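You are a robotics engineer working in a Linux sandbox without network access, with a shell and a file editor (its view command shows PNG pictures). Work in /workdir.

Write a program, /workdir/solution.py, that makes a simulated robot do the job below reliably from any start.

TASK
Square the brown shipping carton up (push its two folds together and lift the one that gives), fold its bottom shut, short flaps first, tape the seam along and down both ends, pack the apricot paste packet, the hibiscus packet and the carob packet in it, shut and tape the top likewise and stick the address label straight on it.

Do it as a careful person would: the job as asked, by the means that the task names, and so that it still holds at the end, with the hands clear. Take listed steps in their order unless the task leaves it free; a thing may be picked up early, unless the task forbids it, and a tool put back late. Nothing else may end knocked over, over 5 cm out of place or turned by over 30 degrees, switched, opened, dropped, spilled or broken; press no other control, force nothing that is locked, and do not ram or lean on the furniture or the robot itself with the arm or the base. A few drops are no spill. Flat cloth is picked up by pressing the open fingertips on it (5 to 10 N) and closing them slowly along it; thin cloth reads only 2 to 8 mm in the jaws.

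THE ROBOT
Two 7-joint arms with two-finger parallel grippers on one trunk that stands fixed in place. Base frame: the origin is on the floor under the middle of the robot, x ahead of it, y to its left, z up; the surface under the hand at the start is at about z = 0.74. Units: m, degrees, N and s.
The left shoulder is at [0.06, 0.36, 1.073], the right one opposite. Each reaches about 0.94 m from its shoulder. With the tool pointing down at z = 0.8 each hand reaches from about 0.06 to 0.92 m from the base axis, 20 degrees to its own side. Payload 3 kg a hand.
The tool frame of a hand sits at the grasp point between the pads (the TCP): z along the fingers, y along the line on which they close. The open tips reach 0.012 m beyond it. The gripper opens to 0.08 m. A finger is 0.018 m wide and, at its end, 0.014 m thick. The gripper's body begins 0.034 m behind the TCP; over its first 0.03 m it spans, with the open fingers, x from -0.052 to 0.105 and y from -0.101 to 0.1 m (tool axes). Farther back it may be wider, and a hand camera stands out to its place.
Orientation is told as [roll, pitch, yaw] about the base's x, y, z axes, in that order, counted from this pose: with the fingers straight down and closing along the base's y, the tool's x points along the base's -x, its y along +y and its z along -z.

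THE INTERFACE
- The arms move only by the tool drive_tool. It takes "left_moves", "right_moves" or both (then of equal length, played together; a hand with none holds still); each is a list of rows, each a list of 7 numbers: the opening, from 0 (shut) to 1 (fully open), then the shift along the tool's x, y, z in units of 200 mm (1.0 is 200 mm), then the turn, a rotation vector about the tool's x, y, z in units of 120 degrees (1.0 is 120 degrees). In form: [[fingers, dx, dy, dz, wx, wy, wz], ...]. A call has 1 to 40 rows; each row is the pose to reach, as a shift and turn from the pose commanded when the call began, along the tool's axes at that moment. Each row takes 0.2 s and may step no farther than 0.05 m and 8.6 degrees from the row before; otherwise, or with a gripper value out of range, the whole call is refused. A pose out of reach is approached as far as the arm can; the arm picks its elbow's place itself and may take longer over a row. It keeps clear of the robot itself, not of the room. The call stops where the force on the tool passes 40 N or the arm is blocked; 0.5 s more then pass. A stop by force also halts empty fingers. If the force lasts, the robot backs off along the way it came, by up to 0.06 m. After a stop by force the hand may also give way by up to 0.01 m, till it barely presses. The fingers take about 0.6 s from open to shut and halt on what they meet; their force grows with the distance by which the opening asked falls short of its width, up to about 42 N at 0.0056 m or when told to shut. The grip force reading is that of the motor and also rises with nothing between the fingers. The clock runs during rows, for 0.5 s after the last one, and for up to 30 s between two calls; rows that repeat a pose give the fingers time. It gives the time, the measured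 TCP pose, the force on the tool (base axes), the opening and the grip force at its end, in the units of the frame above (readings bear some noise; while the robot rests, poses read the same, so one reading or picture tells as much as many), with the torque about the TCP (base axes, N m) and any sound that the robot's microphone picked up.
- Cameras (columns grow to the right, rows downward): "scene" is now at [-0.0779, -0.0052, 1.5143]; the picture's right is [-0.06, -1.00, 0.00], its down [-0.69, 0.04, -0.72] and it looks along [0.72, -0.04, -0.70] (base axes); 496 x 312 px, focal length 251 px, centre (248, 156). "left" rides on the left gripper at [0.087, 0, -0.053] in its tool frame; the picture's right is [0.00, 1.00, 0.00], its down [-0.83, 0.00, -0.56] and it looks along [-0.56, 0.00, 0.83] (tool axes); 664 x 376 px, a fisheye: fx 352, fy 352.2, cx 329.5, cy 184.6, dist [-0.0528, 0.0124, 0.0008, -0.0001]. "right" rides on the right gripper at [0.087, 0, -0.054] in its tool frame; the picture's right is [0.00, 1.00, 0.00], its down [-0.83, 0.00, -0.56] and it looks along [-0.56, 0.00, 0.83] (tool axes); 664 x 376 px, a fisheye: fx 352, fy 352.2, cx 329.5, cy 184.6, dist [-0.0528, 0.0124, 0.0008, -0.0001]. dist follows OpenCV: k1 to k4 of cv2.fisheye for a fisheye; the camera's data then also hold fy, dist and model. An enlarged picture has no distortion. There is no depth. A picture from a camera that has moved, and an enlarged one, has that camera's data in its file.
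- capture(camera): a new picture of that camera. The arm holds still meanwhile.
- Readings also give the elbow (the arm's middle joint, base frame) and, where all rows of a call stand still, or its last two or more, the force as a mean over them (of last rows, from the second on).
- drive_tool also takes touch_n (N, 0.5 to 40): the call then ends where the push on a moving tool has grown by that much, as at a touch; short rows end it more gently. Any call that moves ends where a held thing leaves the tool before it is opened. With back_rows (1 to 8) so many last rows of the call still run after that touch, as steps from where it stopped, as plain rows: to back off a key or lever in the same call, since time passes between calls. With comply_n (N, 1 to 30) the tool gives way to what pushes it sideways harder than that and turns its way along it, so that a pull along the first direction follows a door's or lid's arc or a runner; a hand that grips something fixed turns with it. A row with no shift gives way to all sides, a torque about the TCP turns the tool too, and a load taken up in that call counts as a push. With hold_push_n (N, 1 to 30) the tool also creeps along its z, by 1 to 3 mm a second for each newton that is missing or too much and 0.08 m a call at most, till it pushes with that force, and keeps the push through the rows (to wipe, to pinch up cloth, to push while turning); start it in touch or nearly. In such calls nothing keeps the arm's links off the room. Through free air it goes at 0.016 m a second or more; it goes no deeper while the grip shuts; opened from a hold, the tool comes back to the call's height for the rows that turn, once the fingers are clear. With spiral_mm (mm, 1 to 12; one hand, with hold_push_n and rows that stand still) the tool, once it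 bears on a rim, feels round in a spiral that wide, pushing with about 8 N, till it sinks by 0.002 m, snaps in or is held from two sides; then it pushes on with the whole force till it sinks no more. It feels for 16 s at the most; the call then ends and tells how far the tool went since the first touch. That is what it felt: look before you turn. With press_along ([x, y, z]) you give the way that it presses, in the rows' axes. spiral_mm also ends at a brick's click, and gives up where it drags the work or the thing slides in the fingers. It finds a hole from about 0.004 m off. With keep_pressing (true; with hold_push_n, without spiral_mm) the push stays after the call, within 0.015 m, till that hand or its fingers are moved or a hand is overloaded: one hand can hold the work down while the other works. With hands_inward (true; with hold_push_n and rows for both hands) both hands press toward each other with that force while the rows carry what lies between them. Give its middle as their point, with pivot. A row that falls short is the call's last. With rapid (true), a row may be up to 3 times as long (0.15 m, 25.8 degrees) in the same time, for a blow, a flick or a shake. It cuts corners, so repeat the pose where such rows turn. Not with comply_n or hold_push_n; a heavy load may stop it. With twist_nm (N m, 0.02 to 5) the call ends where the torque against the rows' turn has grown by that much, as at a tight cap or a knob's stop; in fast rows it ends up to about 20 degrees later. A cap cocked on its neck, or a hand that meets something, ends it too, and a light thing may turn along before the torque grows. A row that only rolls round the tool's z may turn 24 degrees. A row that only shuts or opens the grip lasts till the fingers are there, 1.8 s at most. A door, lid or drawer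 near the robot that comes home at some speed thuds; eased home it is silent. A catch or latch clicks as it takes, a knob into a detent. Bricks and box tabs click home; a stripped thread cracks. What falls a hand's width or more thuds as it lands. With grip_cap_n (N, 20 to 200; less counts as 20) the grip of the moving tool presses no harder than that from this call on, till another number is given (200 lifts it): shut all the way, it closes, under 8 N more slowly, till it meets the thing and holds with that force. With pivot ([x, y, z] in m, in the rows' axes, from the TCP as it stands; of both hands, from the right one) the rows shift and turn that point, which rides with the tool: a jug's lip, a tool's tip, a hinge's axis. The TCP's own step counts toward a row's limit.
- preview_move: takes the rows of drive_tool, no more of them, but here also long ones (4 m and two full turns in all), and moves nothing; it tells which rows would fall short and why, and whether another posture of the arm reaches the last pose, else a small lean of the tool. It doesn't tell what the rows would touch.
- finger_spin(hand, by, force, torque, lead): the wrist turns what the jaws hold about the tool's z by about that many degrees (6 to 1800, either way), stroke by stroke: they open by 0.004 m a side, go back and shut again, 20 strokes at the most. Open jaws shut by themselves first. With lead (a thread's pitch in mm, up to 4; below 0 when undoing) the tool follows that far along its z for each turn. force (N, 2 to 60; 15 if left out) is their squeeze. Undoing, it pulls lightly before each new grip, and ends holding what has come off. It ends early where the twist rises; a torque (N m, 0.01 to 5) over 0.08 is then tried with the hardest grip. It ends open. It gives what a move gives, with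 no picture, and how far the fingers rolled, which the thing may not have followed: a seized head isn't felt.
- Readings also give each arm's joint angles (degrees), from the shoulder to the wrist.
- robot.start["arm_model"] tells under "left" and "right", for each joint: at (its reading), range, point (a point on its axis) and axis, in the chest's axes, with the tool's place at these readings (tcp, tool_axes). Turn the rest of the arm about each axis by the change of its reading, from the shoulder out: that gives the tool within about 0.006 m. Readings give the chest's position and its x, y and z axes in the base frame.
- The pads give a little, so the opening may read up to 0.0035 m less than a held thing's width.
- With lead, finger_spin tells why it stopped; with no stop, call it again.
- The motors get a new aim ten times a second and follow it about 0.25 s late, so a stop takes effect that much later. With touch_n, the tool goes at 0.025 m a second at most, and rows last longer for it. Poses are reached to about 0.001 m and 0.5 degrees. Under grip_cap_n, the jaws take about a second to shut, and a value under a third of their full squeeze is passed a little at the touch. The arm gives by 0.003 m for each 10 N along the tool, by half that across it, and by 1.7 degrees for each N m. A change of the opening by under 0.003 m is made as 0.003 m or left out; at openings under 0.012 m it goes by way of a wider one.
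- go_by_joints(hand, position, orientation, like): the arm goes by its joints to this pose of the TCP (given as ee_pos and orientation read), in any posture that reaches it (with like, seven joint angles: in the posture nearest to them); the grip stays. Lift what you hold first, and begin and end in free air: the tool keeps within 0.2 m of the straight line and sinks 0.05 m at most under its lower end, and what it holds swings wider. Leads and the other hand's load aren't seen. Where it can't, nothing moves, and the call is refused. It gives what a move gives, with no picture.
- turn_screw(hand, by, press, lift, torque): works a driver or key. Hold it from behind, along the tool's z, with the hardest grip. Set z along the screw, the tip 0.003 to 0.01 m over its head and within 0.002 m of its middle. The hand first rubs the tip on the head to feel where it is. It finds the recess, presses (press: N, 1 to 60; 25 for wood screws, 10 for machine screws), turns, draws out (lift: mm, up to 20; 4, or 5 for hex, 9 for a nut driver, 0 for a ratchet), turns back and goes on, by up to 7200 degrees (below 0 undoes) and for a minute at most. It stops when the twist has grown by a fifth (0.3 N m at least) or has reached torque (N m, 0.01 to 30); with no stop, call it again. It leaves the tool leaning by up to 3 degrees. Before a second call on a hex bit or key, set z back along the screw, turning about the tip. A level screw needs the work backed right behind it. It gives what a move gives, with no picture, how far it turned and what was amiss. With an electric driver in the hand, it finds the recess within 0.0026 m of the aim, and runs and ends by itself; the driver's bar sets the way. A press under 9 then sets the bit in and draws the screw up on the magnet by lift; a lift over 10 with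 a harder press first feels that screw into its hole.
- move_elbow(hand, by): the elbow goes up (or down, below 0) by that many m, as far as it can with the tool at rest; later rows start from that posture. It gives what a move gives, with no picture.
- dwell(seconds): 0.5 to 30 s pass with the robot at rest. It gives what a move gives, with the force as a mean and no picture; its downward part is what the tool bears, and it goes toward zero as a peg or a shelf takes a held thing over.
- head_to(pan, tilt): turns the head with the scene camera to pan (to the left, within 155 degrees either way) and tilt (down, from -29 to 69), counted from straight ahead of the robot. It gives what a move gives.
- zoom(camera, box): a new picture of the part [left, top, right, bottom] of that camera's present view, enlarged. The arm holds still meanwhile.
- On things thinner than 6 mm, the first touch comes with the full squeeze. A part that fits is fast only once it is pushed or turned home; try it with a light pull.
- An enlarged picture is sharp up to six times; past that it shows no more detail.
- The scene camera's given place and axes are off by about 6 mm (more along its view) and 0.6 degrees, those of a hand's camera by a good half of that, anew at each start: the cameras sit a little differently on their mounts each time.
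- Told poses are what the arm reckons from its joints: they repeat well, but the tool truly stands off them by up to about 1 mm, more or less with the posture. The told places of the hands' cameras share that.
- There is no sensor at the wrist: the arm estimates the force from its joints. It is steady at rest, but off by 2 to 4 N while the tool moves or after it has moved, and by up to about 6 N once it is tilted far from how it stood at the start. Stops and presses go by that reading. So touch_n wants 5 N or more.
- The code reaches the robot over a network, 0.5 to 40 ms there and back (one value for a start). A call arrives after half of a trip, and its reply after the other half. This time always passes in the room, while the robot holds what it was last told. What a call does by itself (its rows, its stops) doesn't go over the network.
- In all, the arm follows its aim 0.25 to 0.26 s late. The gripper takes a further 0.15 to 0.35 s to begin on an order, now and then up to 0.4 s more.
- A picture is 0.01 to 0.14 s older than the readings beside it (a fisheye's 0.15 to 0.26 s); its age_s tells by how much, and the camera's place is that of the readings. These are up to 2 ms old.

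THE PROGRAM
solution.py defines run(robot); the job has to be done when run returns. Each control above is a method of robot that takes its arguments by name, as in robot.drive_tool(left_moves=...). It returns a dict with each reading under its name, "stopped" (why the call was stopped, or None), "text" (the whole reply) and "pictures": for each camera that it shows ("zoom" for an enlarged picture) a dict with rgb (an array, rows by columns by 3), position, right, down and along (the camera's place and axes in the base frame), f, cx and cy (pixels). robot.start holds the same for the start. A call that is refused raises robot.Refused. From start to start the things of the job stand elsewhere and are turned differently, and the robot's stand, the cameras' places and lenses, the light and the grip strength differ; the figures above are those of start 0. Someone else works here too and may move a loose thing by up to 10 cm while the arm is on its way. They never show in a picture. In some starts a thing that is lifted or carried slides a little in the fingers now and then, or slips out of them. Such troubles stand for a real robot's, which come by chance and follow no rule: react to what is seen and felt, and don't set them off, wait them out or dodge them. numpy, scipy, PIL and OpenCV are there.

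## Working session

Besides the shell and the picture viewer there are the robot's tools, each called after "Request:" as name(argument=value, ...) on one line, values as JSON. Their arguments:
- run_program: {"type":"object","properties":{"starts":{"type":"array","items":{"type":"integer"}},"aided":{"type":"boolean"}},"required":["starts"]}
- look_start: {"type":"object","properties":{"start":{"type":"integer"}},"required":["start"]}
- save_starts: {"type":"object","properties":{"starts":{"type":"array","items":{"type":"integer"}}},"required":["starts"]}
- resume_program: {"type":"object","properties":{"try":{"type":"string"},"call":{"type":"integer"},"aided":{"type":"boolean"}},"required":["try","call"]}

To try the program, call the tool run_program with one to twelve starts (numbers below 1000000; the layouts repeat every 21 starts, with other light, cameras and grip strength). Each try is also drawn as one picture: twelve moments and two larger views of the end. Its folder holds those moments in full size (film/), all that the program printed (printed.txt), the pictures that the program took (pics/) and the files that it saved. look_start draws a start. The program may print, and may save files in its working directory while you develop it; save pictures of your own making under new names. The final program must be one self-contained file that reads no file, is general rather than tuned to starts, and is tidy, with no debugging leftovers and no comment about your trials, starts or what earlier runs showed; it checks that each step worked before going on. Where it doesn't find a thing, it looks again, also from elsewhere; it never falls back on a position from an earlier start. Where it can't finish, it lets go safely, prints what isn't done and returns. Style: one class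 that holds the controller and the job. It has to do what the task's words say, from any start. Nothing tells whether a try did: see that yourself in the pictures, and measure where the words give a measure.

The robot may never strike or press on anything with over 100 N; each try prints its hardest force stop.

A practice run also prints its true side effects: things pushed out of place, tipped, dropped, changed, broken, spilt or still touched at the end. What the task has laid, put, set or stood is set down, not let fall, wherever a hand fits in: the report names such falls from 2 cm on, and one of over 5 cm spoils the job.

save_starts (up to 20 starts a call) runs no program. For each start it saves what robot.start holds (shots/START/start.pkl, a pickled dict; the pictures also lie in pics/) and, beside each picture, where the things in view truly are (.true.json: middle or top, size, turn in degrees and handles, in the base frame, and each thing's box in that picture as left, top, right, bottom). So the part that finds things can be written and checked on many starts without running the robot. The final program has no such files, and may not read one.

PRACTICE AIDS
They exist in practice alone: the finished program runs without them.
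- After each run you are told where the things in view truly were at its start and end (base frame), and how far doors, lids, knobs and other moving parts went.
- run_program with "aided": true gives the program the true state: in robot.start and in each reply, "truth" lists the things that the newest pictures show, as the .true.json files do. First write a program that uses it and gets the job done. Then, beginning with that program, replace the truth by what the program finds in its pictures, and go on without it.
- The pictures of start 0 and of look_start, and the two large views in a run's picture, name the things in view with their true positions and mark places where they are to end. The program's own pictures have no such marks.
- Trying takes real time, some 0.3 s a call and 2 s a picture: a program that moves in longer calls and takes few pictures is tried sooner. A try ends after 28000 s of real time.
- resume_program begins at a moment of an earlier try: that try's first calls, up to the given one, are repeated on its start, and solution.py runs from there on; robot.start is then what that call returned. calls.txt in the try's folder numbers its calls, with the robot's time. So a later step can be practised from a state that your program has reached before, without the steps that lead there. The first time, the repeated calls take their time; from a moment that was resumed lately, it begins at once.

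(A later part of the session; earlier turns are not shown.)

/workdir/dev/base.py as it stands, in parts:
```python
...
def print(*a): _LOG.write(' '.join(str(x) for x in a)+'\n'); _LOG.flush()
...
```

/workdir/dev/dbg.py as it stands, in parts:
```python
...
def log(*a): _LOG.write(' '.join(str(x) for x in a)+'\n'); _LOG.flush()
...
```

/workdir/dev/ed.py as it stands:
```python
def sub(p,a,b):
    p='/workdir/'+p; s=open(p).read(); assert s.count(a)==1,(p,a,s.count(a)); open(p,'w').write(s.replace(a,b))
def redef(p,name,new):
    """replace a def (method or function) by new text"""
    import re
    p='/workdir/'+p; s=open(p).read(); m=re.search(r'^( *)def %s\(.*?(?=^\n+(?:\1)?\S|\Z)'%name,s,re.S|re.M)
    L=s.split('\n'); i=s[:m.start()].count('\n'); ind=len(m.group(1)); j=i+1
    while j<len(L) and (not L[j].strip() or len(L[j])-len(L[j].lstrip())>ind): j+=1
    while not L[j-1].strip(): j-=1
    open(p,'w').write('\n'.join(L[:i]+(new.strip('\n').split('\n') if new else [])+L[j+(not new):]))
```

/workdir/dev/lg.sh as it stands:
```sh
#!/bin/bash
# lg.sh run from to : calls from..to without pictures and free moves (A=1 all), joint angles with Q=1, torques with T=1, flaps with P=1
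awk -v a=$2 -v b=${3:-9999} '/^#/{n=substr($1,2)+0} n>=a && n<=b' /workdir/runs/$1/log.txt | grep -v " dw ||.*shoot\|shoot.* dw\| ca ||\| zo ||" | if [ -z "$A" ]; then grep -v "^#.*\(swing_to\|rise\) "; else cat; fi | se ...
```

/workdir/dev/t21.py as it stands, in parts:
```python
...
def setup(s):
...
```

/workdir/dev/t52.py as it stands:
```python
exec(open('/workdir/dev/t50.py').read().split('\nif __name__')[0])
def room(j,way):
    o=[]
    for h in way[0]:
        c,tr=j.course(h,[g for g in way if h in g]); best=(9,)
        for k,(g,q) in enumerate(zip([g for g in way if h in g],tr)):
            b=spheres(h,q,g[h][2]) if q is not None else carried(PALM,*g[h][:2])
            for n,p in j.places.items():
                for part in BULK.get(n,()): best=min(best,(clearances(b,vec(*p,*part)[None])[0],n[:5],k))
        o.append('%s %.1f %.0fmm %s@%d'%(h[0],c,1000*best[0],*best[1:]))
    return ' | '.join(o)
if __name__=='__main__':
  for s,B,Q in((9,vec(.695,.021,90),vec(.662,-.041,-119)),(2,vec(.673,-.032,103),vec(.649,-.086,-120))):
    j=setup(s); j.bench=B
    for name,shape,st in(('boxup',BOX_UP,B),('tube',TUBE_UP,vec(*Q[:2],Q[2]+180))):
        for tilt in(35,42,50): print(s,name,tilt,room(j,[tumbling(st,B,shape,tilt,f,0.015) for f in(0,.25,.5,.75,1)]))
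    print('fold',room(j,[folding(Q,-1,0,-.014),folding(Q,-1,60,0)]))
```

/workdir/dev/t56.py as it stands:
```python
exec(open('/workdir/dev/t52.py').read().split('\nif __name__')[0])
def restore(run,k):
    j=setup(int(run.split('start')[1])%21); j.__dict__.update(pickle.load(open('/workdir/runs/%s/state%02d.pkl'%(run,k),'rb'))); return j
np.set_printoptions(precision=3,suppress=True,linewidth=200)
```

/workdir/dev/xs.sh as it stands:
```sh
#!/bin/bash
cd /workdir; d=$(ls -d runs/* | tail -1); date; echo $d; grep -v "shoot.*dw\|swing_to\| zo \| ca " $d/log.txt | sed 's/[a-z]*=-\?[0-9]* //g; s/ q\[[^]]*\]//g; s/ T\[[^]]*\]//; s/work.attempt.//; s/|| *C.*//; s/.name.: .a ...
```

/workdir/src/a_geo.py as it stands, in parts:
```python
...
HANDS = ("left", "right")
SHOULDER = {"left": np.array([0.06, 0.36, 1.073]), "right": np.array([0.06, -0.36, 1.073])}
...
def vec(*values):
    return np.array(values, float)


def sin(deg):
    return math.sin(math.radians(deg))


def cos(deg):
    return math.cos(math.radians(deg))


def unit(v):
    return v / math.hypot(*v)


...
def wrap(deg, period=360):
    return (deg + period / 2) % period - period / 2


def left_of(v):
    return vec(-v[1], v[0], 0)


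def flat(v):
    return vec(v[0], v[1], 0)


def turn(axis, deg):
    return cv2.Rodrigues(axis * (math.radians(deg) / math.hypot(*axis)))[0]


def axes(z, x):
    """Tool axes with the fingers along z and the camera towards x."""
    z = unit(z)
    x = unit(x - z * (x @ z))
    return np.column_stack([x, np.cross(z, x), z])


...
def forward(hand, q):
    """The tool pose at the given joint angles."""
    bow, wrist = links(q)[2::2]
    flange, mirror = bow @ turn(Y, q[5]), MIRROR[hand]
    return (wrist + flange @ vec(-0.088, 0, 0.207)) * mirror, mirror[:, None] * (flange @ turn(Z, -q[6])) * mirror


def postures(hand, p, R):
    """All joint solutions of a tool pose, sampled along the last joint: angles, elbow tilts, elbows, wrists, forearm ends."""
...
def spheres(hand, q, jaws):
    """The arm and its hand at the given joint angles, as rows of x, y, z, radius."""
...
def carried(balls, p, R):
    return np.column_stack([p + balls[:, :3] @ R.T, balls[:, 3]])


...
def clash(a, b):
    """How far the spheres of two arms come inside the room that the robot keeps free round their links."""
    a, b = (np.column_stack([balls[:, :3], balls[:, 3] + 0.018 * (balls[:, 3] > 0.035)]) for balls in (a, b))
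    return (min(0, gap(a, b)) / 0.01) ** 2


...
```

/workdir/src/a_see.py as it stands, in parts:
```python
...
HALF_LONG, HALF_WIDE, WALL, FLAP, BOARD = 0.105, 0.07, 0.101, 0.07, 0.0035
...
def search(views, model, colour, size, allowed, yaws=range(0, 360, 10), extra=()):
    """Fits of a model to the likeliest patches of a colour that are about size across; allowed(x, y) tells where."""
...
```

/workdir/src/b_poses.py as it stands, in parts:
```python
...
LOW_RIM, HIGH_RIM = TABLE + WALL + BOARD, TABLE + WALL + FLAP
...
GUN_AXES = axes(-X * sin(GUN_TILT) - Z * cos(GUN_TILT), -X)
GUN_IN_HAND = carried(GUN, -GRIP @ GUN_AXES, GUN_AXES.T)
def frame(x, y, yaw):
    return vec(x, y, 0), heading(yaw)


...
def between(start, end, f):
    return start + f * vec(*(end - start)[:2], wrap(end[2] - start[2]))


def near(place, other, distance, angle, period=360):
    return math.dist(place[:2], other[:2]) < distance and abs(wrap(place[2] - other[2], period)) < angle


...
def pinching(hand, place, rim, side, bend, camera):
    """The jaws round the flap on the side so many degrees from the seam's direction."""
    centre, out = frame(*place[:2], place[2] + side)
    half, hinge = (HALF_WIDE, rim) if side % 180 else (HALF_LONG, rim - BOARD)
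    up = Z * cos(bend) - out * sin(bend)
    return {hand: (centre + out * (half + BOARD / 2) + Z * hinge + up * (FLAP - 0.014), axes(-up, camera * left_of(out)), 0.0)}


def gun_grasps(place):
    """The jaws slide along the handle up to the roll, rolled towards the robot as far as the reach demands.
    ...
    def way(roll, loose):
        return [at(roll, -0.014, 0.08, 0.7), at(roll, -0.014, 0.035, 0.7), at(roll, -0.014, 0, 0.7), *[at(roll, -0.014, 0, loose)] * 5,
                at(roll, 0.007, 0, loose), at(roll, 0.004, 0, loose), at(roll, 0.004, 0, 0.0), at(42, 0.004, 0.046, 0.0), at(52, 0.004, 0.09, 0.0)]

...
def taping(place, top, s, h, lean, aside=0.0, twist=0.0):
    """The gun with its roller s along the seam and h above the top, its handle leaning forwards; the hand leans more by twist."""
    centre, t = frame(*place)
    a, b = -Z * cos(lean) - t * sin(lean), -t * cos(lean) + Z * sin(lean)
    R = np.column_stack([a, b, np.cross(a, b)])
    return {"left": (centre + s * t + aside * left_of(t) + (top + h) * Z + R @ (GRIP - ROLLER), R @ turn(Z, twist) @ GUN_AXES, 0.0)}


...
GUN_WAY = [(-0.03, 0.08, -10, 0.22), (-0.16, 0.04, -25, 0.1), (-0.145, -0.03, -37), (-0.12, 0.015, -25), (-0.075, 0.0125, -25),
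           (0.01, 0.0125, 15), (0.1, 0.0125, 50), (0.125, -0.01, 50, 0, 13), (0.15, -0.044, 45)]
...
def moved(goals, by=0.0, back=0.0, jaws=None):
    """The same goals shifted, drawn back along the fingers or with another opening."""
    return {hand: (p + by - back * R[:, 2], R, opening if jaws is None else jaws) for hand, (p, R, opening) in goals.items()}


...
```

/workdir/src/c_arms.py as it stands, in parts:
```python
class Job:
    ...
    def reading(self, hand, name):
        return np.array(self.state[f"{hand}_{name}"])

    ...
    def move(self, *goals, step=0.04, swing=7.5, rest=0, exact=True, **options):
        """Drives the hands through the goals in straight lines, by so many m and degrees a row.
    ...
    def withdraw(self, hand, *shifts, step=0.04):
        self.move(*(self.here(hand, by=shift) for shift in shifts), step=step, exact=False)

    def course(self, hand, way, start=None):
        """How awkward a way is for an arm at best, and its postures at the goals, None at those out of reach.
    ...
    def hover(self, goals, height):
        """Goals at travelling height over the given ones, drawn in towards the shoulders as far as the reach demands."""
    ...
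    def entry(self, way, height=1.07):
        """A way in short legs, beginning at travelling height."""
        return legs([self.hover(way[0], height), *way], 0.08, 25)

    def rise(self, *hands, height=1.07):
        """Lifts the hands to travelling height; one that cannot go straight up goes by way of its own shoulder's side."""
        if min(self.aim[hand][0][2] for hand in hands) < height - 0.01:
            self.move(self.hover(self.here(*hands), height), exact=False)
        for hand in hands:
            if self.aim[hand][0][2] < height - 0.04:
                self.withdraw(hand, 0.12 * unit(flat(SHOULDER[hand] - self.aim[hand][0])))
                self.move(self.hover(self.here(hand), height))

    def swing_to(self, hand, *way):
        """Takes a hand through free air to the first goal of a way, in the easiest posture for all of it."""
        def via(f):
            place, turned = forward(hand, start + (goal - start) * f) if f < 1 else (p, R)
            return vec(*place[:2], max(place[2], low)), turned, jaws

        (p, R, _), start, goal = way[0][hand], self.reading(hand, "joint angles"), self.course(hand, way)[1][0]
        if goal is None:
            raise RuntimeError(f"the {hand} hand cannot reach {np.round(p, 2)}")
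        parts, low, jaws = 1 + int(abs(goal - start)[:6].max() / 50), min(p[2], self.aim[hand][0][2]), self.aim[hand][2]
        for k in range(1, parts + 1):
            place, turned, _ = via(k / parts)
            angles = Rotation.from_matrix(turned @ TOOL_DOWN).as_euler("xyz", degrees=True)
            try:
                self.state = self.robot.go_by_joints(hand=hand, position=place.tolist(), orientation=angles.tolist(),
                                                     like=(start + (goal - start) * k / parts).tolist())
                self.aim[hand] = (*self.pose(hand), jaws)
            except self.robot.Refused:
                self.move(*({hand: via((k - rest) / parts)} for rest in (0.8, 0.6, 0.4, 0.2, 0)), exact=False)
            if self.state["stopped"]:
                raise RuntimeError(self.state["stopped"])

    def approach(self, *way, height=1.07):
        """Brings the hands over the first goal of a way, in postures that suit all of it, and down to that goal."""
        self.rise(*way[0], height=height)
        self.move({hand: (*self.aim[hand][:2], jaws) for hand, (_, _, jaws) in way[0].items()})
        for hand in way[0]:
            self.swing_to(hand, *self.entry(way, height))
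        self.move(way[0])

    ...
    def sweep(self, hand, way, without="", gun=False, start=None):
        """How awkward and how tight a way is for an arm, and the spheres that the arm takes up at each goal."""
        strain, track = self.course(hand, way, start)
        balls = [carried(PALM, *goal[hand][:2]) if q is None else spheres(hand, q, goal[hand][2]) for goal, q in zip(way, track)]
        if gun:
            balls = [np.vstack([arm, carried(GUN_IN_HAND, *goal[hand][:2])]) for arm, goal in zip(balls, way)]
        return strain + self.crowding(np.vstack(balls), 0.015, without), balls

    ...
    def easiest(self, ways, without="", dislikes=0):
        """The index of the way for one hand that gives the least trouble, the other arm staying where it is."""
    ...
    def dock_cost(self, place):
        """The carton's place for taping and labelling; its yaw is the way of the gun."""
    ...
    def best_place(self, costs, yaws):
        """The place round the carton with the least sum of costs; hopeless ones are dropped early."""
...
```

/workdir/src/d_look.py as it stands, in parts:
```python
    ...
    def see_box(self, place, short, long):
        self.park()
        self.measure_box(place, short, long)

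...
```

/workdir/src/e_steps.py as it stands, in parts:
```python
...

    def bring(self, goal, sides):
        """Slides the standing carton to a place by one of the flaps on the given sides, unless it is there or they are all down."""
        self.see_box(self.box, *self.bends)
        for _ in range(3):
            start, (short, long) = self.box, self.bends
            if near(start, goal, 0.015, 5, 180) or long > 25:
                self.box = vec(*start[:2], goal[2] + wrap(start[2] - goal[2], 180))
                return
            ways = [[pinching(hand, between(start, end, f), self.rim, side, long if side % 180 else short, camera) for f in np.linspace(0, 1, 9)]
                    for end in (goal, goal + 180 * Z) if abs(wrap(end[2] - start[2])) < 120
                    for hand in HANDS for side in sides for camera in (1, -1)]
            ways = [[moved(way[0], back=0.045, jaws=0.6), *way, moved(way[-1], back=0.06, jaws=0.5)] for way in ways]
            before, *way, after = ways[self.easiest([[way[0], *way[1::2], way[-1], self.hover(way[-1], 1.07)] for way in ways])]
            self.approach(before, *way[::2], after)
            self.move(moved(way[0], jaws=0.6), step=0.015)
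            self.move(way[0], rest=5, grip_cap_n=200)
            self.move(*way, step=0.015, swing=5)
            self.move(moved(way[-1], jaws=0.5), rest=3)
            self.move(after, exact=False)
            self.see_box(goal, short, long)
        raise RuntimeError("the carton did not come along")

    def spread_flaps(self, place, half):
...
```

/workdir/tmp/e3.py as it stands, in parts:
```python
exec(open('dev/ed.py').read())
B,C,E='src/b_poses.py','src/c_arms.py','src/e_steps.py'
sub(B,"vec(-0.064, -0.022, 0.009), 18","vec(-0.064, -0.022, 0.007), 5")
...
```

```bash
cd /workdir && cat > dev/t76.py <<'P'
exec(open('/workdir/dev/t56.py').read())
for run in sys.argv[2:]:
    j=restore(run,15); j.state=dict(j.state)
    for h in HANDS: j.state[h+'_joint angles']=j.course(h,[j.parks])[1][0]
    start,(short,long),goal=j.box,j.bends,j.dock; print(run,start,j.bends,goal)
    for long in (-40,-30,-20,-10):
      o=[]
      for end in (goal,goal+180*Z):
       if abs(wrap(end[2]-start[2]))<120:
        for hand in HANDS:
          for side in (90,270):
            for camera in (1,-1):
                w=[pinching(hand,between(start,end,f),j.rim,side,long,camera) for f in np.linspace(0,1,9)]
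                w=[moved(w[0],back=0.045,jaws=0.6),*w,moved(w[-1],back=0.06,jaws=0.5)]; w=[w[0],*w[1::2],w[-1],j.hover(w[-1],1.07)]
                other=(set(HANDS)-{hand}).pop(); e=j.entry(w); s,b=j.sweep(hand,e); c,tr=j.course(hand,e)
                o.append((s+clash(np.vstack(b),spheres(other,j.reading(other,'joint angles'),1.0)),round(wrap(end[2]-start[2])),hand,side,camera,[None if q is None else np.round(q).astype(int).tolist() for q in (tr[3],tr[-4])]))
      for x in sorted(o,key=lambda x:x[0])[:1]: print('  ',long,'%.1f'%x[0],*x[1:])
P
python3 dev/t76.py x 082_start10 082_start14 082_start8 082_start5; P=1 dev/lg.sh 082_start8 345 375 | cut -c1-220
```

```text
082_start10 [ 0.674 -0.135 88.369] [ 92.95  -51.435] [ 0.685 -0.028 23.343]
   -40 2.5 -65 right 90 1 [[38, 16, -18, 131, -108, 11, 39], [42, 55, 6, 63, -42, 83, 36]]
   -30 0.6 -65 right 90 1 [[23, 15, -4, 134, -71, 10, 0], [39, 50, 6, 70, -34, 74, 33]]
   -20 0.4 -65 left 90 -1 [[53, 36, -9, 99, -16, 32, -33], [-5, 31, 32, 113, -4, 25, -132]]
   -10 0.1 -65 right 270 -1 [[11, 51, 10, 66, -5, 74, -69], [15, 39, 5, 88, 8, 55, -9]]
082_start14 [ 0.672  0.048 88.562] [ 88.816 -50.058] [ 0.692 -0.008 24.194]
   -40 2.9 -64 right 90 1 [[58, 28, -19, 117, -70, 19, 18], [56, 61, -19, 55, -21, 81, 27]]
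   -30 0.2 -64 right 90 1 [[21, 28, 20, 114, -65, 30, 3], [37, 54, 11, 62, -38, 79, 33]]
   -20 0.3 -64 right 90 1 [[29, 28, 10, 111, -36, 30, -21], [43, 49, -4, 70, -18, 68, 24]]
   -10 0.1 -64 right 90 1 [[27, 30, 12, 105, -20, 39, -36], [39, 46, -2, 75, -9, 62, 18]]
082_start8 [ 0.663 -0.123 84.706] [ 94.562 -51.891] [ 0.696 -0.006 24.812]
   -40 3.8 -60 left 90 -1 [[109, 66, -64, 110, 67, 19, -81], [83, 58, -72, 117, 111, 67, -198]]
   -30 0.5 -60 right 90 1 [[-12, 18, 36, 132, -80, 23, 9], [28, 58, 27, 60, -51, 83, 36]]
   -20 0.3 -60 left 90 -1 [[51, 32, -8, 105, -17, 29, -36], [-4, 31, 29, 114, -1, 25, -135]]
   -10 0.0 -60 right 270 -1 [[13, 48, 7, 70, -2, 71, -66], [18, 43, 4, 81, 9, 58, -9]]
082_start5 [ 0.753 -0.06  90.46 ] [ 99.987 -54.665] [ 0.71   0.001 27.306]
   -40 3.4 117 right 90 1 [[75, 41, -41, 121, 44, -5, -87], [-21, 79, 68, 60, -28, 76, -183]]
   -30 0.3 -63 right 90 1 [[20, 27, 5, 115, -56, 16, -15], [42, 57, 3, 58, -32, 77, 27]]
   -20 0.1 -63 right 90 1 [[7, 30, 21, 111, -41, 28, -33], [36, 52, 7, 65, -27, 70, 24]]
   -10 0.1 -63 left 90 -1 [[39, 41, -5, 86, -4, 45, -51], [17, 31, 8, 104, 4, 38, -132]]
#345 fold_short_flaps L[679 53 936] F[0 3 -1] o80.0 | R[641 -292 936] F[1 -0 1] o80.0 || btf=-49 ftf=-49 ltf=85 rtf=84 C[591 -115 792] y84
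   SEE model 0.64 [663 -123] [85 95 -52] err [0.4 -0.4 0.7]
STEP 15 fold the top's long flaps at call 349 t=709
   SEE model 0.65 [663 -123] [85 99 -51] err [0.3 -0.3 0.6]
#351 fold_long_flaps.bring.approach L[480 360 1123] F[0 3 -1] o48.0 ||  C[591 -115 792] y84
#355 fold_long_flaps.bring.approach L[512 -109 908] F[3 1 2] o48.0 || ftf=-49 ltf=85 rtf=84 C[591 -115 792] y84
#356 fold_long_flaps.bring L[547 -112 879] F[1 2 0] o48.0 || ftf=-49 ltf=85 rtf=84 C[591 -115 792] y84
#357 fold_long_flaps.bring L[547 -112 880] F[-1 1 0] o3.1 || ftf=-51 ltf=84 rtf=84 C[591 -115 792] y84
#358 fold_long_flaps.bring L[647 99 880] F[-2 -0 2] o3.1 || ftf=-51 ltf=84 rtf=83 C[666 61 792] y25
#359 fold_long_flaps.bring L[647 99 880] F[1 -0 2] o40.2 || ftf=-49 ltf=84 rtf=83 C[666 61 792] y25
#360 fold_long_flaps.bring L[627 141 918] F[2 3 -3] o40.2 || ftf=-49 ltf=84 rtf=83 C[666 61 792] y25
   SEE model 0.39 [702 -3] [25 110 -49] err [5.8 1.5 0.2]
#366 fold_long_flaps.approach L[479 360 1123] F[1 0 -2] o56.2 | R[454 -504 1123] F[0 1 0] o80.0 || ftf=-49 C[666 61 792] y25
#371 fold_long_flaps.approach L[634 143 873] F[-0 3 1] o56.2 | R[722 -44 921] F[1 0 1] o80.0 || btf=-49 ftf=-49 ltf=84 rtf=83 C[666 61 792] y25
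#372 fold_long_flaps R[722 -43 851] F[1 -0 4] o80.0 || btf=-49 ftf=-49 ltf=94 rtf=94 C[666 61 792] y25
#373 fold_long_flaps L[682 38 893] F[-1 4 4] o56.2 || btf=-49 ftf=40 ltf=94 rtf=94 C[668 55 792] y25
#374 fold_long_flaps R[771 -149 873] F[1 -1 3] o56.2 || btf=-49 ftf=38 ltf=88 rtf=84 C[668 54 792] y25
#375 fold_long_flaps L[693 16 866] F[4 0 8] o56.2 | R[712 -21 867] F[1 2 8] o56.2 || btf=82 ftf=83 ltf=89 rtf=89 C[669 60 792] y25
```

```bash
cd /workdir && python3 - <<'P'
exec(open('dev/ed.py').read())
redef('src/b_poses.py','pinching','''
def sliding(hand, start, end, rim, side, bend, camera):
    """The way of a hand that slides the carton by the flap on the side so many degrees from the seam's direction,
    raising a flap that lies far out. The jaws are open at the first two goals and at the last."""
    def pinch(f, bend, jaws):
        centre, out = frame(*between(start, end, f) + side * Z)
        up, fingers = (Z * cos(angle) - out * sin(angle) for angle in (bend, raised))
        return {hand: (centre + out * (half + BOARD / 2) + Z * hinge + up * (FLAP - 0.014), axes(-fingers, camera * left_of(out)), jaws)}

    (half, hinge), raised = (HALF_WIDE, rim) if side % 180 else (HALF_LONG, rim - BOARD), max(bend, -25)
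    return [moved(pinch(0, bend, 0.6), back=0.045), pinch(0, bend, 0.6), *(pinch(f, raised, 0.0) for f in np.linspace(0, 1, 9)),
            moved(pinch(1, raised, 0.6), back=0.06)]
''')
redef('src/e_steps.py','bring','''
    def bring(self, goal, sides):
        """Slides the standing carton to a place by one of the flaps on the given sides, unless it is there or they are all down."""
        self.see_box(self.box, *self.bends)
        for _ in range(3):
            start, (short, long) = self.box, self.bends
            if near(start, goal, 0.015, 5, 180) or long > 25:
                self.box = vec(*start[:2], goal[2] + wrap(start[2] - goal[2], 180))
                return
            ways = [sliding(hand, start, end, self.rim, side, long if side % 180 else short, camera)
                    for end in (goal, goal + 180 * Z) if abs(wrap(end[2] - start[2])) < 120
                    for hand in HANDS for side in sides for camera in (1, -1)]
            before, around, *way, after = ways[self.easiest([[*way[::2], self.hover(way[-1], 1.07)] for way in ways])]
            self.approach(before, *way[::2], after)
            self.move(around, moved(way[0], jaws=0.6), step=0.01)
            self.move(way[0], rest=5, grip_cap_n=200)
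            self.move(*way, step=0.015, swing=5)
            self.move(moved(way[-1], jaws=0.6), rest=3)
            self.move(after, step=0.02, exact=False)
            self.see_box(goal, short, long)
        raise RuntimeError("the carton did not come along")
''')
sub('src/c_arms.py','''        """Lifts the hands to travelling height; one that cannot go straight up goes by way of its own shoulder's side."""''','''        """Lifts the hands to travelling height; one that cannot go straight up goes nearer to its shoulder and, if empty, more upright."""''')
sub('src/c_arms.py','''            if self.aim[hand][0][2] < height - 0.04:
                self.withdraw(hand, 0.12 * unit(flat(SHOULDER[hand] - self.aim[hand][0])))
''','''            p, R, jaws = self.aim[hand]
            if p[2] < height - 0.04:
                righting = Rotation.from_rotvec(np.cross(R[:, 2], -Z) * (0 if self.load else 0.6)).as_matrix()
                self.move({hand: (p + 0.12 * unit(flat(SHOULDER[hand] - p)), righting @ R, jaws)}, exact=False)
''')
P
grep -l "left the tool" runs/*/log.txt; cat > dev/t77.py <<'P'
import re,glob,sys
for f in sorted(glob.glob('/workdir/runs/%s*/log.txt'%sys.argv[1])):
    last=None; o=[]
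    for l in open(f):
        if not l.startswith('#'): continue
        m=re.search(r'HELD (.{5})\[([^]]*)\]g(\d+)',l)
        if m:
            d=list(map(int,m[2].split()))
            if last and last[0]==m[1] and max(abs(a-b) for a,b in zip(d,last[1]))>=4 and 'take ' not in l and 'put_back ' not in l: o.append('%s %s %s %s>%s g%s'%(l.split()[0],l.split()[2].split('.',2)[-1][-28:],m[1],last[1],d,m[3]))
            last=(m[1],d)
        elif ' L[' in l and re.search(r' L\[[^|]* o([\d.]+)',l) and float(re.search(r' L\[[^|]* o([\d.]+)',l)[1])>56: last=None
    if o: print(f.split('/')[3],*o,sep='\n    ')
P
python3 dev/t77.py '0[78]' | head -70
```

```text
runs/030_start0/log.txt
runs/033_start0/log.txt
runs/050_start0/log.txt
runs/058_start4/log.txt
runs/059_start0/log.txt
runs/062_start0/log.txt
runs/065_start2/log.txt
runs/066_start4/log.txt
runs/066_start5/log.txt
runs/076_start13/log.txt
082_start14
    #164 tape.run_tape.press_top.roll red t [-35, 13, 4]>[-33, 17, 4] g22
    #431 tape.run_tape.press_top.roll red t [-35, 13, 4]>[-31, 17, 4] g21
082_start5
    #474 tape.run_tape red t [-31, 17, 9]>[-36, 17, 9] g37
```

```bash
cd /workdir && for r in 076_start13 066_start5 066_start4 065_start2; do echo == $r; grep -B3 -A1 "left the tool" runs/$r/log.txt | sed 's/ T\[[^]]*\]//; s/ q\[[^]]*\]//; s/[a-z]*=-\?[0-9]* //g' | cut -c1-220 | head -8; done; grep -c HELD runs/08[0-2]*/log.txt runs/07*/log.txt | grep -v ":0" | tr '\n' ' '; grep "HELD red" runs/082_start12/log.txt | sed 's/ T\[[^]]*\]//; s/[a-z]*=-\?[0-9]* //g' | cut -c1-220 | head -14
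```

```text
== 076_start13
#502 t-1 work.attempt.trial.snap ca REAL1 || C[683 -94 792] y-159 t90
   TRUTH {'name': 'address label', 'centre': [0.669, -0.052, 0.857], 'size': [0.076, 0.114, 0.0], 'yaw': -70.0, 'tilt': 0, 'foot_top_z': [0.845, 0.87]}
#503 t1005 work.attempt.trial.withdraw dr REAL2 | R[629 -68 885] F[-1 -1 -1] o12.3 || C[676 -98 792] y-160 t90
   NOTE 503 ['stopped in row 3 (right hand): the held thing left the tool; the commanded pose is now the measured one']
FAILED 18 RuntimeError('stopped in row 3 (right hand): the held thing left the tool; the commanded pose is now the measured one') | move:657 < withdraw:671 < trial:1623 < f:1581
== 066_start5
#315 t596 work.attempt.pack.take dr | L[727 334 778] F[0 -2 1] o67.8 || C[678 -64 792] y86 t90
#316 t599 work.attempt.pack.take dr | L[728 334 778] F[0 -2 1] o51.2 || C[678 -64 792] y86 t90 HELD hibis[-3 0 14]g18
#317 t601 work.attempt.pack.take dr | L[727 333 828] F[-1 -1 -2] o41.1 || C[678 -64 792] y86 t90
   NOTE 317 ['stopped in row 7 (left hand): the held thing left the tool; the commanded pose is now the measured one']
FAILED 12 RuntimeError('stopped in row 7 (left hand): the held thing left the tool; the commanded pose is now the measured one') | move:624 < take:1162 < pack:1180 < f:1500
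#318 t603 work.attempt.back_off.back_off.wait dw || C[678 -64 792] y86 t90
== 066_start4
#334 t669 work.attempt.pack.take dr | L[389 591 774] F[-1 -0 1] o50.0 || C[582 314 792] y84 t90 HELD carob[-3 -0 12]g20
#335 t671 work.attempt.pack.take dr | L[390 591 824] F[0 -0 -1] o50.0 || C[582 314 792] y84 t90 HELD carob[-4 1 11]g20
#336 t672 work.attempt.pack.rise dr | L[390 591 944] F[-1 1 -0] o33.7 || C[582 314 792] y84 t90
   NOTE 336 ['stopped in row 4 (left hand): the held thing left the tool; the commanded pose is now the measured one']
FAILED 13 RuntimeError('stopped in row 4 (left hand): the held thing left the tool; the commanded pose is now the measured one') | move:624 < rise:671 < pack:1181 < f:1500
#337 t674 work.attempt.back_off.back_off.wait dw || C[582 314 792] y84 t90
== 065_start2
#286 t575 work.attempt.pack.take dr | L[667 354 768] F[-2 0 -1] o68.4 || C[748 -12 792] y-83 t90
#287 t578 work.attempt.pack.take dr | L[667 354 768] F[-1 -1 -2] o51.8 || C[748 -12 792] y-83 t90 HELD apric[0 -1 10]g16
#288 t580 work.attempt.pack.take dr | L[667 354 816] F[-2 1 -1] o39.6 || C[748 -12 792] y-83 t90
   NOTE 288 ['stopped in row 7 (left hand): the held thing left the tool; the commanded pose is now the measured one']
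FAILED 11 RuntimeError('stopped in row 7 (left hand): the held thing left the tool; the commanded pose is now the measured one') | move:608 < take:1117 < pack:1137 < f:1429
#289 t582 work.attempt.back_off.back_off.wait dw || C[748 -12 792] y-83 t90
runs/082_start10/log.txt:93 runs/082_start12/log.txt:107 runs/082_start14/log.txt:169 runs/082_start5/log.txt:171 runs/082_start8/log.txt:160 runs/070_start10/log.txt:32 runs/070_start12/log.txt:34 runs/070_start14/log.txt:34 runs/070_start4/log.txt:28 runs/070_start5/log.txt:32 #128 t287 work.attempt.tape.take dr | L[873 424 777] F[-1 -1 3] o23.2 q[-19 76 33 48 -46 56 -64] || C[667 57 861] y-157 t90 HELD red t[-31 17 6]g22 tilt6/10
#129 t290 work.attempt.tape.take dr | L[874 424 865] F[-2 -1 -4] o21.9 q[-11 54 4 76 -102 11 12] || C[667 57 861] y-157 t90 HELD red t[-31 18 4]g22 tilt52/52
#130 t292 work.attempt.tape.rise dr | L[872 423 1198] F[-2 -1 -3] o21.9 q[-25 29 27 82 -52 28 -44] ||  C[667 57 861] y-157 t90 HELD red t[-31 18 5]g22 tilt52/52
#131 t294 work.attempt.tape.swing_to go | L[781 359 1154] F[-1 -0 -3] o21.9 q[-16 16 18 94 -10 45 -26] || C[667 57 861] y-157 t90 HELD red t[-31 17 5]g22 tilt30/30
#132 t296 work.attempt.tape.swing_to go | L[665 278 1154] F[-2 1 -5] o21.9 q[-18 3 20 108 27 61 -1] || C[667 57 861] y-157 t90 HELD red t[-31 17 5]g22 tilt28/28
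#133 t298 work.attempt.tape.swing_to go | L[573 194 1154] F[-1 2 -4] o21.9 q[-9 -10 11 128 67 68 21] || C[667 57 861] y-157 t90 HELD red t[-28 17 8]g22 tilt59/55
#134 t299 work.attempt.tape.swing_to go | L[526 164 1154] F[-2 2 -4] o21.9 q[7 -16 -3 148 111 74 33] || C[667 57 861] y-157 t90 HELD red t[-28 18 8]g22 tilt95/90
#135 t300 work.attempt.tape.steady.approach dr | R[474 -432 1123] F[2 -0 1] o79.9 q[-6 -24 -3 136 -2 68 -9] || C[667 57 861] y-157 t90 HELD red t[-28 17 9]g22 tilt95/90
#136 t303 work.attempt.tape.steady.approach.swing_to go | R[662 -276 1119] F[0 1 -1] o79.9 q[5 3 -3 112 28 57 42] || C[667 57 861] y-157 t90 HELD red t[-29 17 8]g23 tilt95/90
#137 t305 work.attempt.tape.steady.approach.swing_to go | R[783 -84 1054] F[-1 -1 -1] o79.9 q[24 31 -10 88 58 46 93] || C[667 57 861] y-157 t90 HELD red t[-29 17 9]g22 tilt95/90
#138 t307 work.attempt.tape.steady.approach dr | R[785 -84 1010] F[-1 -1 -2] o79.9 q[23 34 -8 88 61 43 89] || C[667 57 861] y-157 t90 HELD red t[-29 17 8]g22 tilt95/90
#139 t308 work.attempt.tape.steady dr | R[746 8 989] F[-0 -1 -1] o79.9 q[30 34 -5 91 63 34 92] || C[667 57 861] y-157 t90 HELD red t[-29 17 8]g22 tilt95/90
#140 t312 work.attempt.tape.steady dr | R[747 9 934] F[-1 0 8] o65.9 q[25 41 -1 86 63 41 80] || C[667 55 861] y-156 t90 HELD red t[-28 17 8]g22 tilt95/90
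#141 t312 work.attempt.tape.steady dr | R[747 9 930] F[-2 1 9] o65.6 q[25 42 -1 86 63 41 80] || C[667 55 861] y-156 t90 HELD red t[-29 17 8]g22 tilt95/90
```

```bash
cd /workdir && grep -n "def turn" -A5 src/a_geo.py; python3 - <<'P'
exec(open('dev/ed.py').read())
sub('src/c_arms.py','''        """Takes a hand through free air to the first goal of a way, in the easiest posture for all of it."""
        def via(f):
            place, turned = forward(hand, start + (goal - start) * f) if f < 1 else (p, R)
            return vec(*place[:2], max(place[2], low)), turned, jaws
''','''        """Takes a hand through free air to the first goal of a way, in the easiest posture for all of it.

        The gun is kept from lying flat, as it would droop."""
        def via(f):
            place, turned = forward(hand, start + (goal - start) * f) if f < 1 else (p, R)
            if f < 1 and (hand, self.load) == ("left", "tape gun"):
                raised = turn(unit(np.cross(turned[:, 2], Z)), max(0, math.degrees(math.asin(-turned[2, 2])) - 35)) @ turned
                place, turned = place + 0.207 * (raised - turned)[:, 2], raised
            return vec(*place[:2], max(place[2], low)), turned, jaws
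''')
P
cat > dev/t75.py <<'P'
exec(open('/workdir/dev/t56.py').read())
tilt=lambda R:math.degrees(math.acos((R@GUN_AXES.T)[2,2]))
for s in map(int,sys.argv[2:]):
    j=setup(s); j.bench=j.best_place(j.bench_cost,(90,105,75,120)); j.dock=j.best_place(j.dock_cost,(25,10,40)); f=lambda p,c:'(%.3f %.3f %.0f)'%tuple(p)+'+'.join('%.1f'%x for x in c(p))
    ways=gun_grasps(j.places['tape gun']); cs=[j.sweep('left',j.entry(w),'tape gun')[0]+0.5*k for k,w in enumerate(ways)]; w=ways[np.argmin(cs)]
    up=j.hover(w[-1],1.2); q0=j.course('left',j.entry(w)+[up])[1][-1]
    way=[taping(j.dock,HIGH_RIM+BOARD,*p) for p in GUN_WAY]; tr=j.course('left',way)[1]
    print(s,'D',f(j.dock,j.dock_cost),'from',np.round(q0).astype(int),'to',np.round(tr[0]).astype(int),'near',np.round(tr[2]).astype(int))
    print('   joints: tilt',[round(tilt(forward('left',q0+(tr[0]-q0)*f)[1])) for f in np.linspace(0,1,9)])
    parts=1+int(abs(tr[0]-q0)[:6].max()/50); qs=[q0]
    for k in range(1,parts):
        like=q0+(tr[0]-q0)*k/parts; place,turned=forward('left',like)
        raised = turn(unit(np.cross(turned[:, 2], Z)), max(0, math.degrees(math.asin(-turned[2, 2])) - 35)) @ turned
        place, turned = place + 0.207 * (raised - turned)[:, 2], raised
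        q=postures('left',place,turned)[0]; qs.append(q[np.argmin(((q-like)**2).sum(1))])
    qs.append(tr[0]); P=[forward('left',a+(b-a)*f) for a,b in zip(qs,qs[1:]) for f in (0,.25,.5,.75)]
    print('   raised: tilt',[round(tilt(R)) for p,R in P],'lowest %.3f'%min((lambda b:(b[:,2]-b[:,3]).min())(carried(GUN_IN_HAND,p,R)) for p,R in P),flush=True)
P
time python3 dev/t75.py x 12 0 14 3 9 4
```

```text
56:def turn(axis, deg):
57-    return cv2.Rodrigues(axis * (math.radians(deg) / math.hypot(*axis)))[0]
58-
59-
60-def axes(z, x):
61-    """Tool axes with the fingers along z and the camera towards x."""
12 D (0.687 -0.015 26)0.0+1.0+0.1+1.4+0.1+0.4+0.3 from [  6  22 -10  92  -2  14 -87] to [ 19 -21 -10 153 116  66  30] near [ 43  12   3 138 158  66 -27]
   joints: tilt [52, 46, 43, 43, 48, 55, 66, 77, 90]
   raised: tilt [52, 51, 52, 55, 60, 58, 57, 57, 58, 66, 73, 82] lowest 0.986
0 D (0.688 -0.004 26)0.0+1.0+0.1+1.4+0.1+0.4+0.3 from [ 30  30 -32  84  11  19 -87] to [ -1 -21   7 153 117  73  33] near [ 21  13  24 139 155  65 -30]
   joints: tilt [52, 45, 42, 44, 51, 59, 69, 80, 90]
   raised: tilt [52, 49, 50, 54, 60, 58, 58, 59, 63, 71, 79, 85] lowest 0.996
14 D (0.689 -0.004 26)0.1+1.0+0.1+1.4+0.1+0.4+0.3 from [-43  40  57  79 -65  32 -54] to [ -1 -21   7 153 117  73  33] near [ 22  13  24 139 155  65 -30]
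   joints: tilt [52, 39, 28, 22, 27, 39, 54, 71, 90]
   raised: tilt [52, 52, 54, 56, 59, 46, 38, 42, 56, 54, 53, 53, 54, 64, 73, 82] lowest 0.960
3 D (0.687 -0.004 25)0.1+1.0+0.1+1.5+0.1+0.4+0.3 from [ 42  36 -47  82  28  21 -96] to [  0 -21   5 153 116  73  33] near [ 19  13  26 140 154  65 -30]
   joints: tilt [52, 45, 44, 47, 54, 63, 72, 82, 90]
   raised: tilt [52, 45, 44, 48, 57, 65, 74, 82] lowest 0.997
9 D (0.689 -0.004 26)0.0+1.0+0.1+1.4+0.1+0.4+0.3 from [-44  40  57  80 -65  31 -54] to [ -1 -21   7 153 117  73  33] near [ 22  13  24 139 155  65 -30]
   joints: tilt [52, 39, 27, 22, 27, 39, 54, 71, 90]
   raised: tilt [52, 52, 54, 56, 59, 46, 38, 42, 56, 54, 53, 53, 54, 64, 73, 82] lowest 0.959
4 D (0.529 0.379 10)5.6+3.3+1.3+5.1+0.7+0.2+1.1 from [ -30  -11  -19  130   38   11 -141] to [-71  10  11 118  57 130  33] near [-46 -10  -6 170  49 107 -21]
   joints: tilt [52, 45, 42, 42, 47, 54, 65, 77, 90]
   raised: tilt [52, 50, 51, 54, 60, 57, 55, 55, 58, 65, 73, 82] lowest 0.975
real	4m51.464s
user	4m51.303s
sys	0m0.191s
```

```bash
cd /workdir && cat dev/t74.py; cat > dev/t78.py <<'P'
exec(open('/workdir/dev/t56.py').read())
import time
for s in map(int,sys.argv[2:]):
    j=setup(s); j.bench=j.best_place(j.bench_cost,(90,105,75,120))
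    front,ahead=frame(*j.table); middle = front + left_of(ahead) * ((frame(*j.places["carton"])[0] - front) @ left_of(ahead))
    print(s,'table',j.table,'carton',j.places['carton'],'bench',j.bench,flush=True); res=[]
    for depth in (0.1,0.14,0.18,0.22,0.26,0.3):
      for side in (-0.15,-0.1,-0.05,0,0.05,0.1,0.15):
        for yaw in (-20,-5,10,25,40,55):
            p=vec(*(middle+depth*ahead+side*left_of(ahead))[:2],yaw); cs=[]
            for c in j.dock_cost(p):
                cs.append(c)
                if sum(cs)>45: break
            if sum(cs)<=45: res.append((sum(cs),depth,side,yaw,p,cs))
    for r in sorted(res,key=lambda r:r[0])[:10]: print('  %.1f'%r[0],*r[1:5],'+'.join('%.1f'%c for c in r[5]),flush=True)
P
nohup python3 dev/t78.py x 16 1 4 > tmp/t78.txt 2>&1 &
dev/mk.sh 0 99 3
```

```text
exec(open('/workdir/dev/t56.py').read())
print(np.round(taping((0,0,0),0,0,0,50,0,12)['left'][1]-taping((0,0,0),0,0,0,62)['left'][1],3).max())
for s in map(int,sys.argv[2:]):
    j=setup(s); j.bench=j.best_place(j.bench_cost,(90,105,75,120)); j.dock=j.best_place(j.dock_cost,(25,10,40)); f=lambda p,c:'(%.3f %.3f %.0f)'%tuple(p)+'+'.join('%.1f'%x for x in c(p))
    tr=j.course('left',[taping(j.dock,HIGH_RIM+BOARD,*p) for p in GUN_WAY])[1]
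    print(s,'D',f(j.dock,j.dock_cost),*[None if tr[k] is None else np.round(tr[k]).astype(int) for k in (2,7)],flush=True)
```

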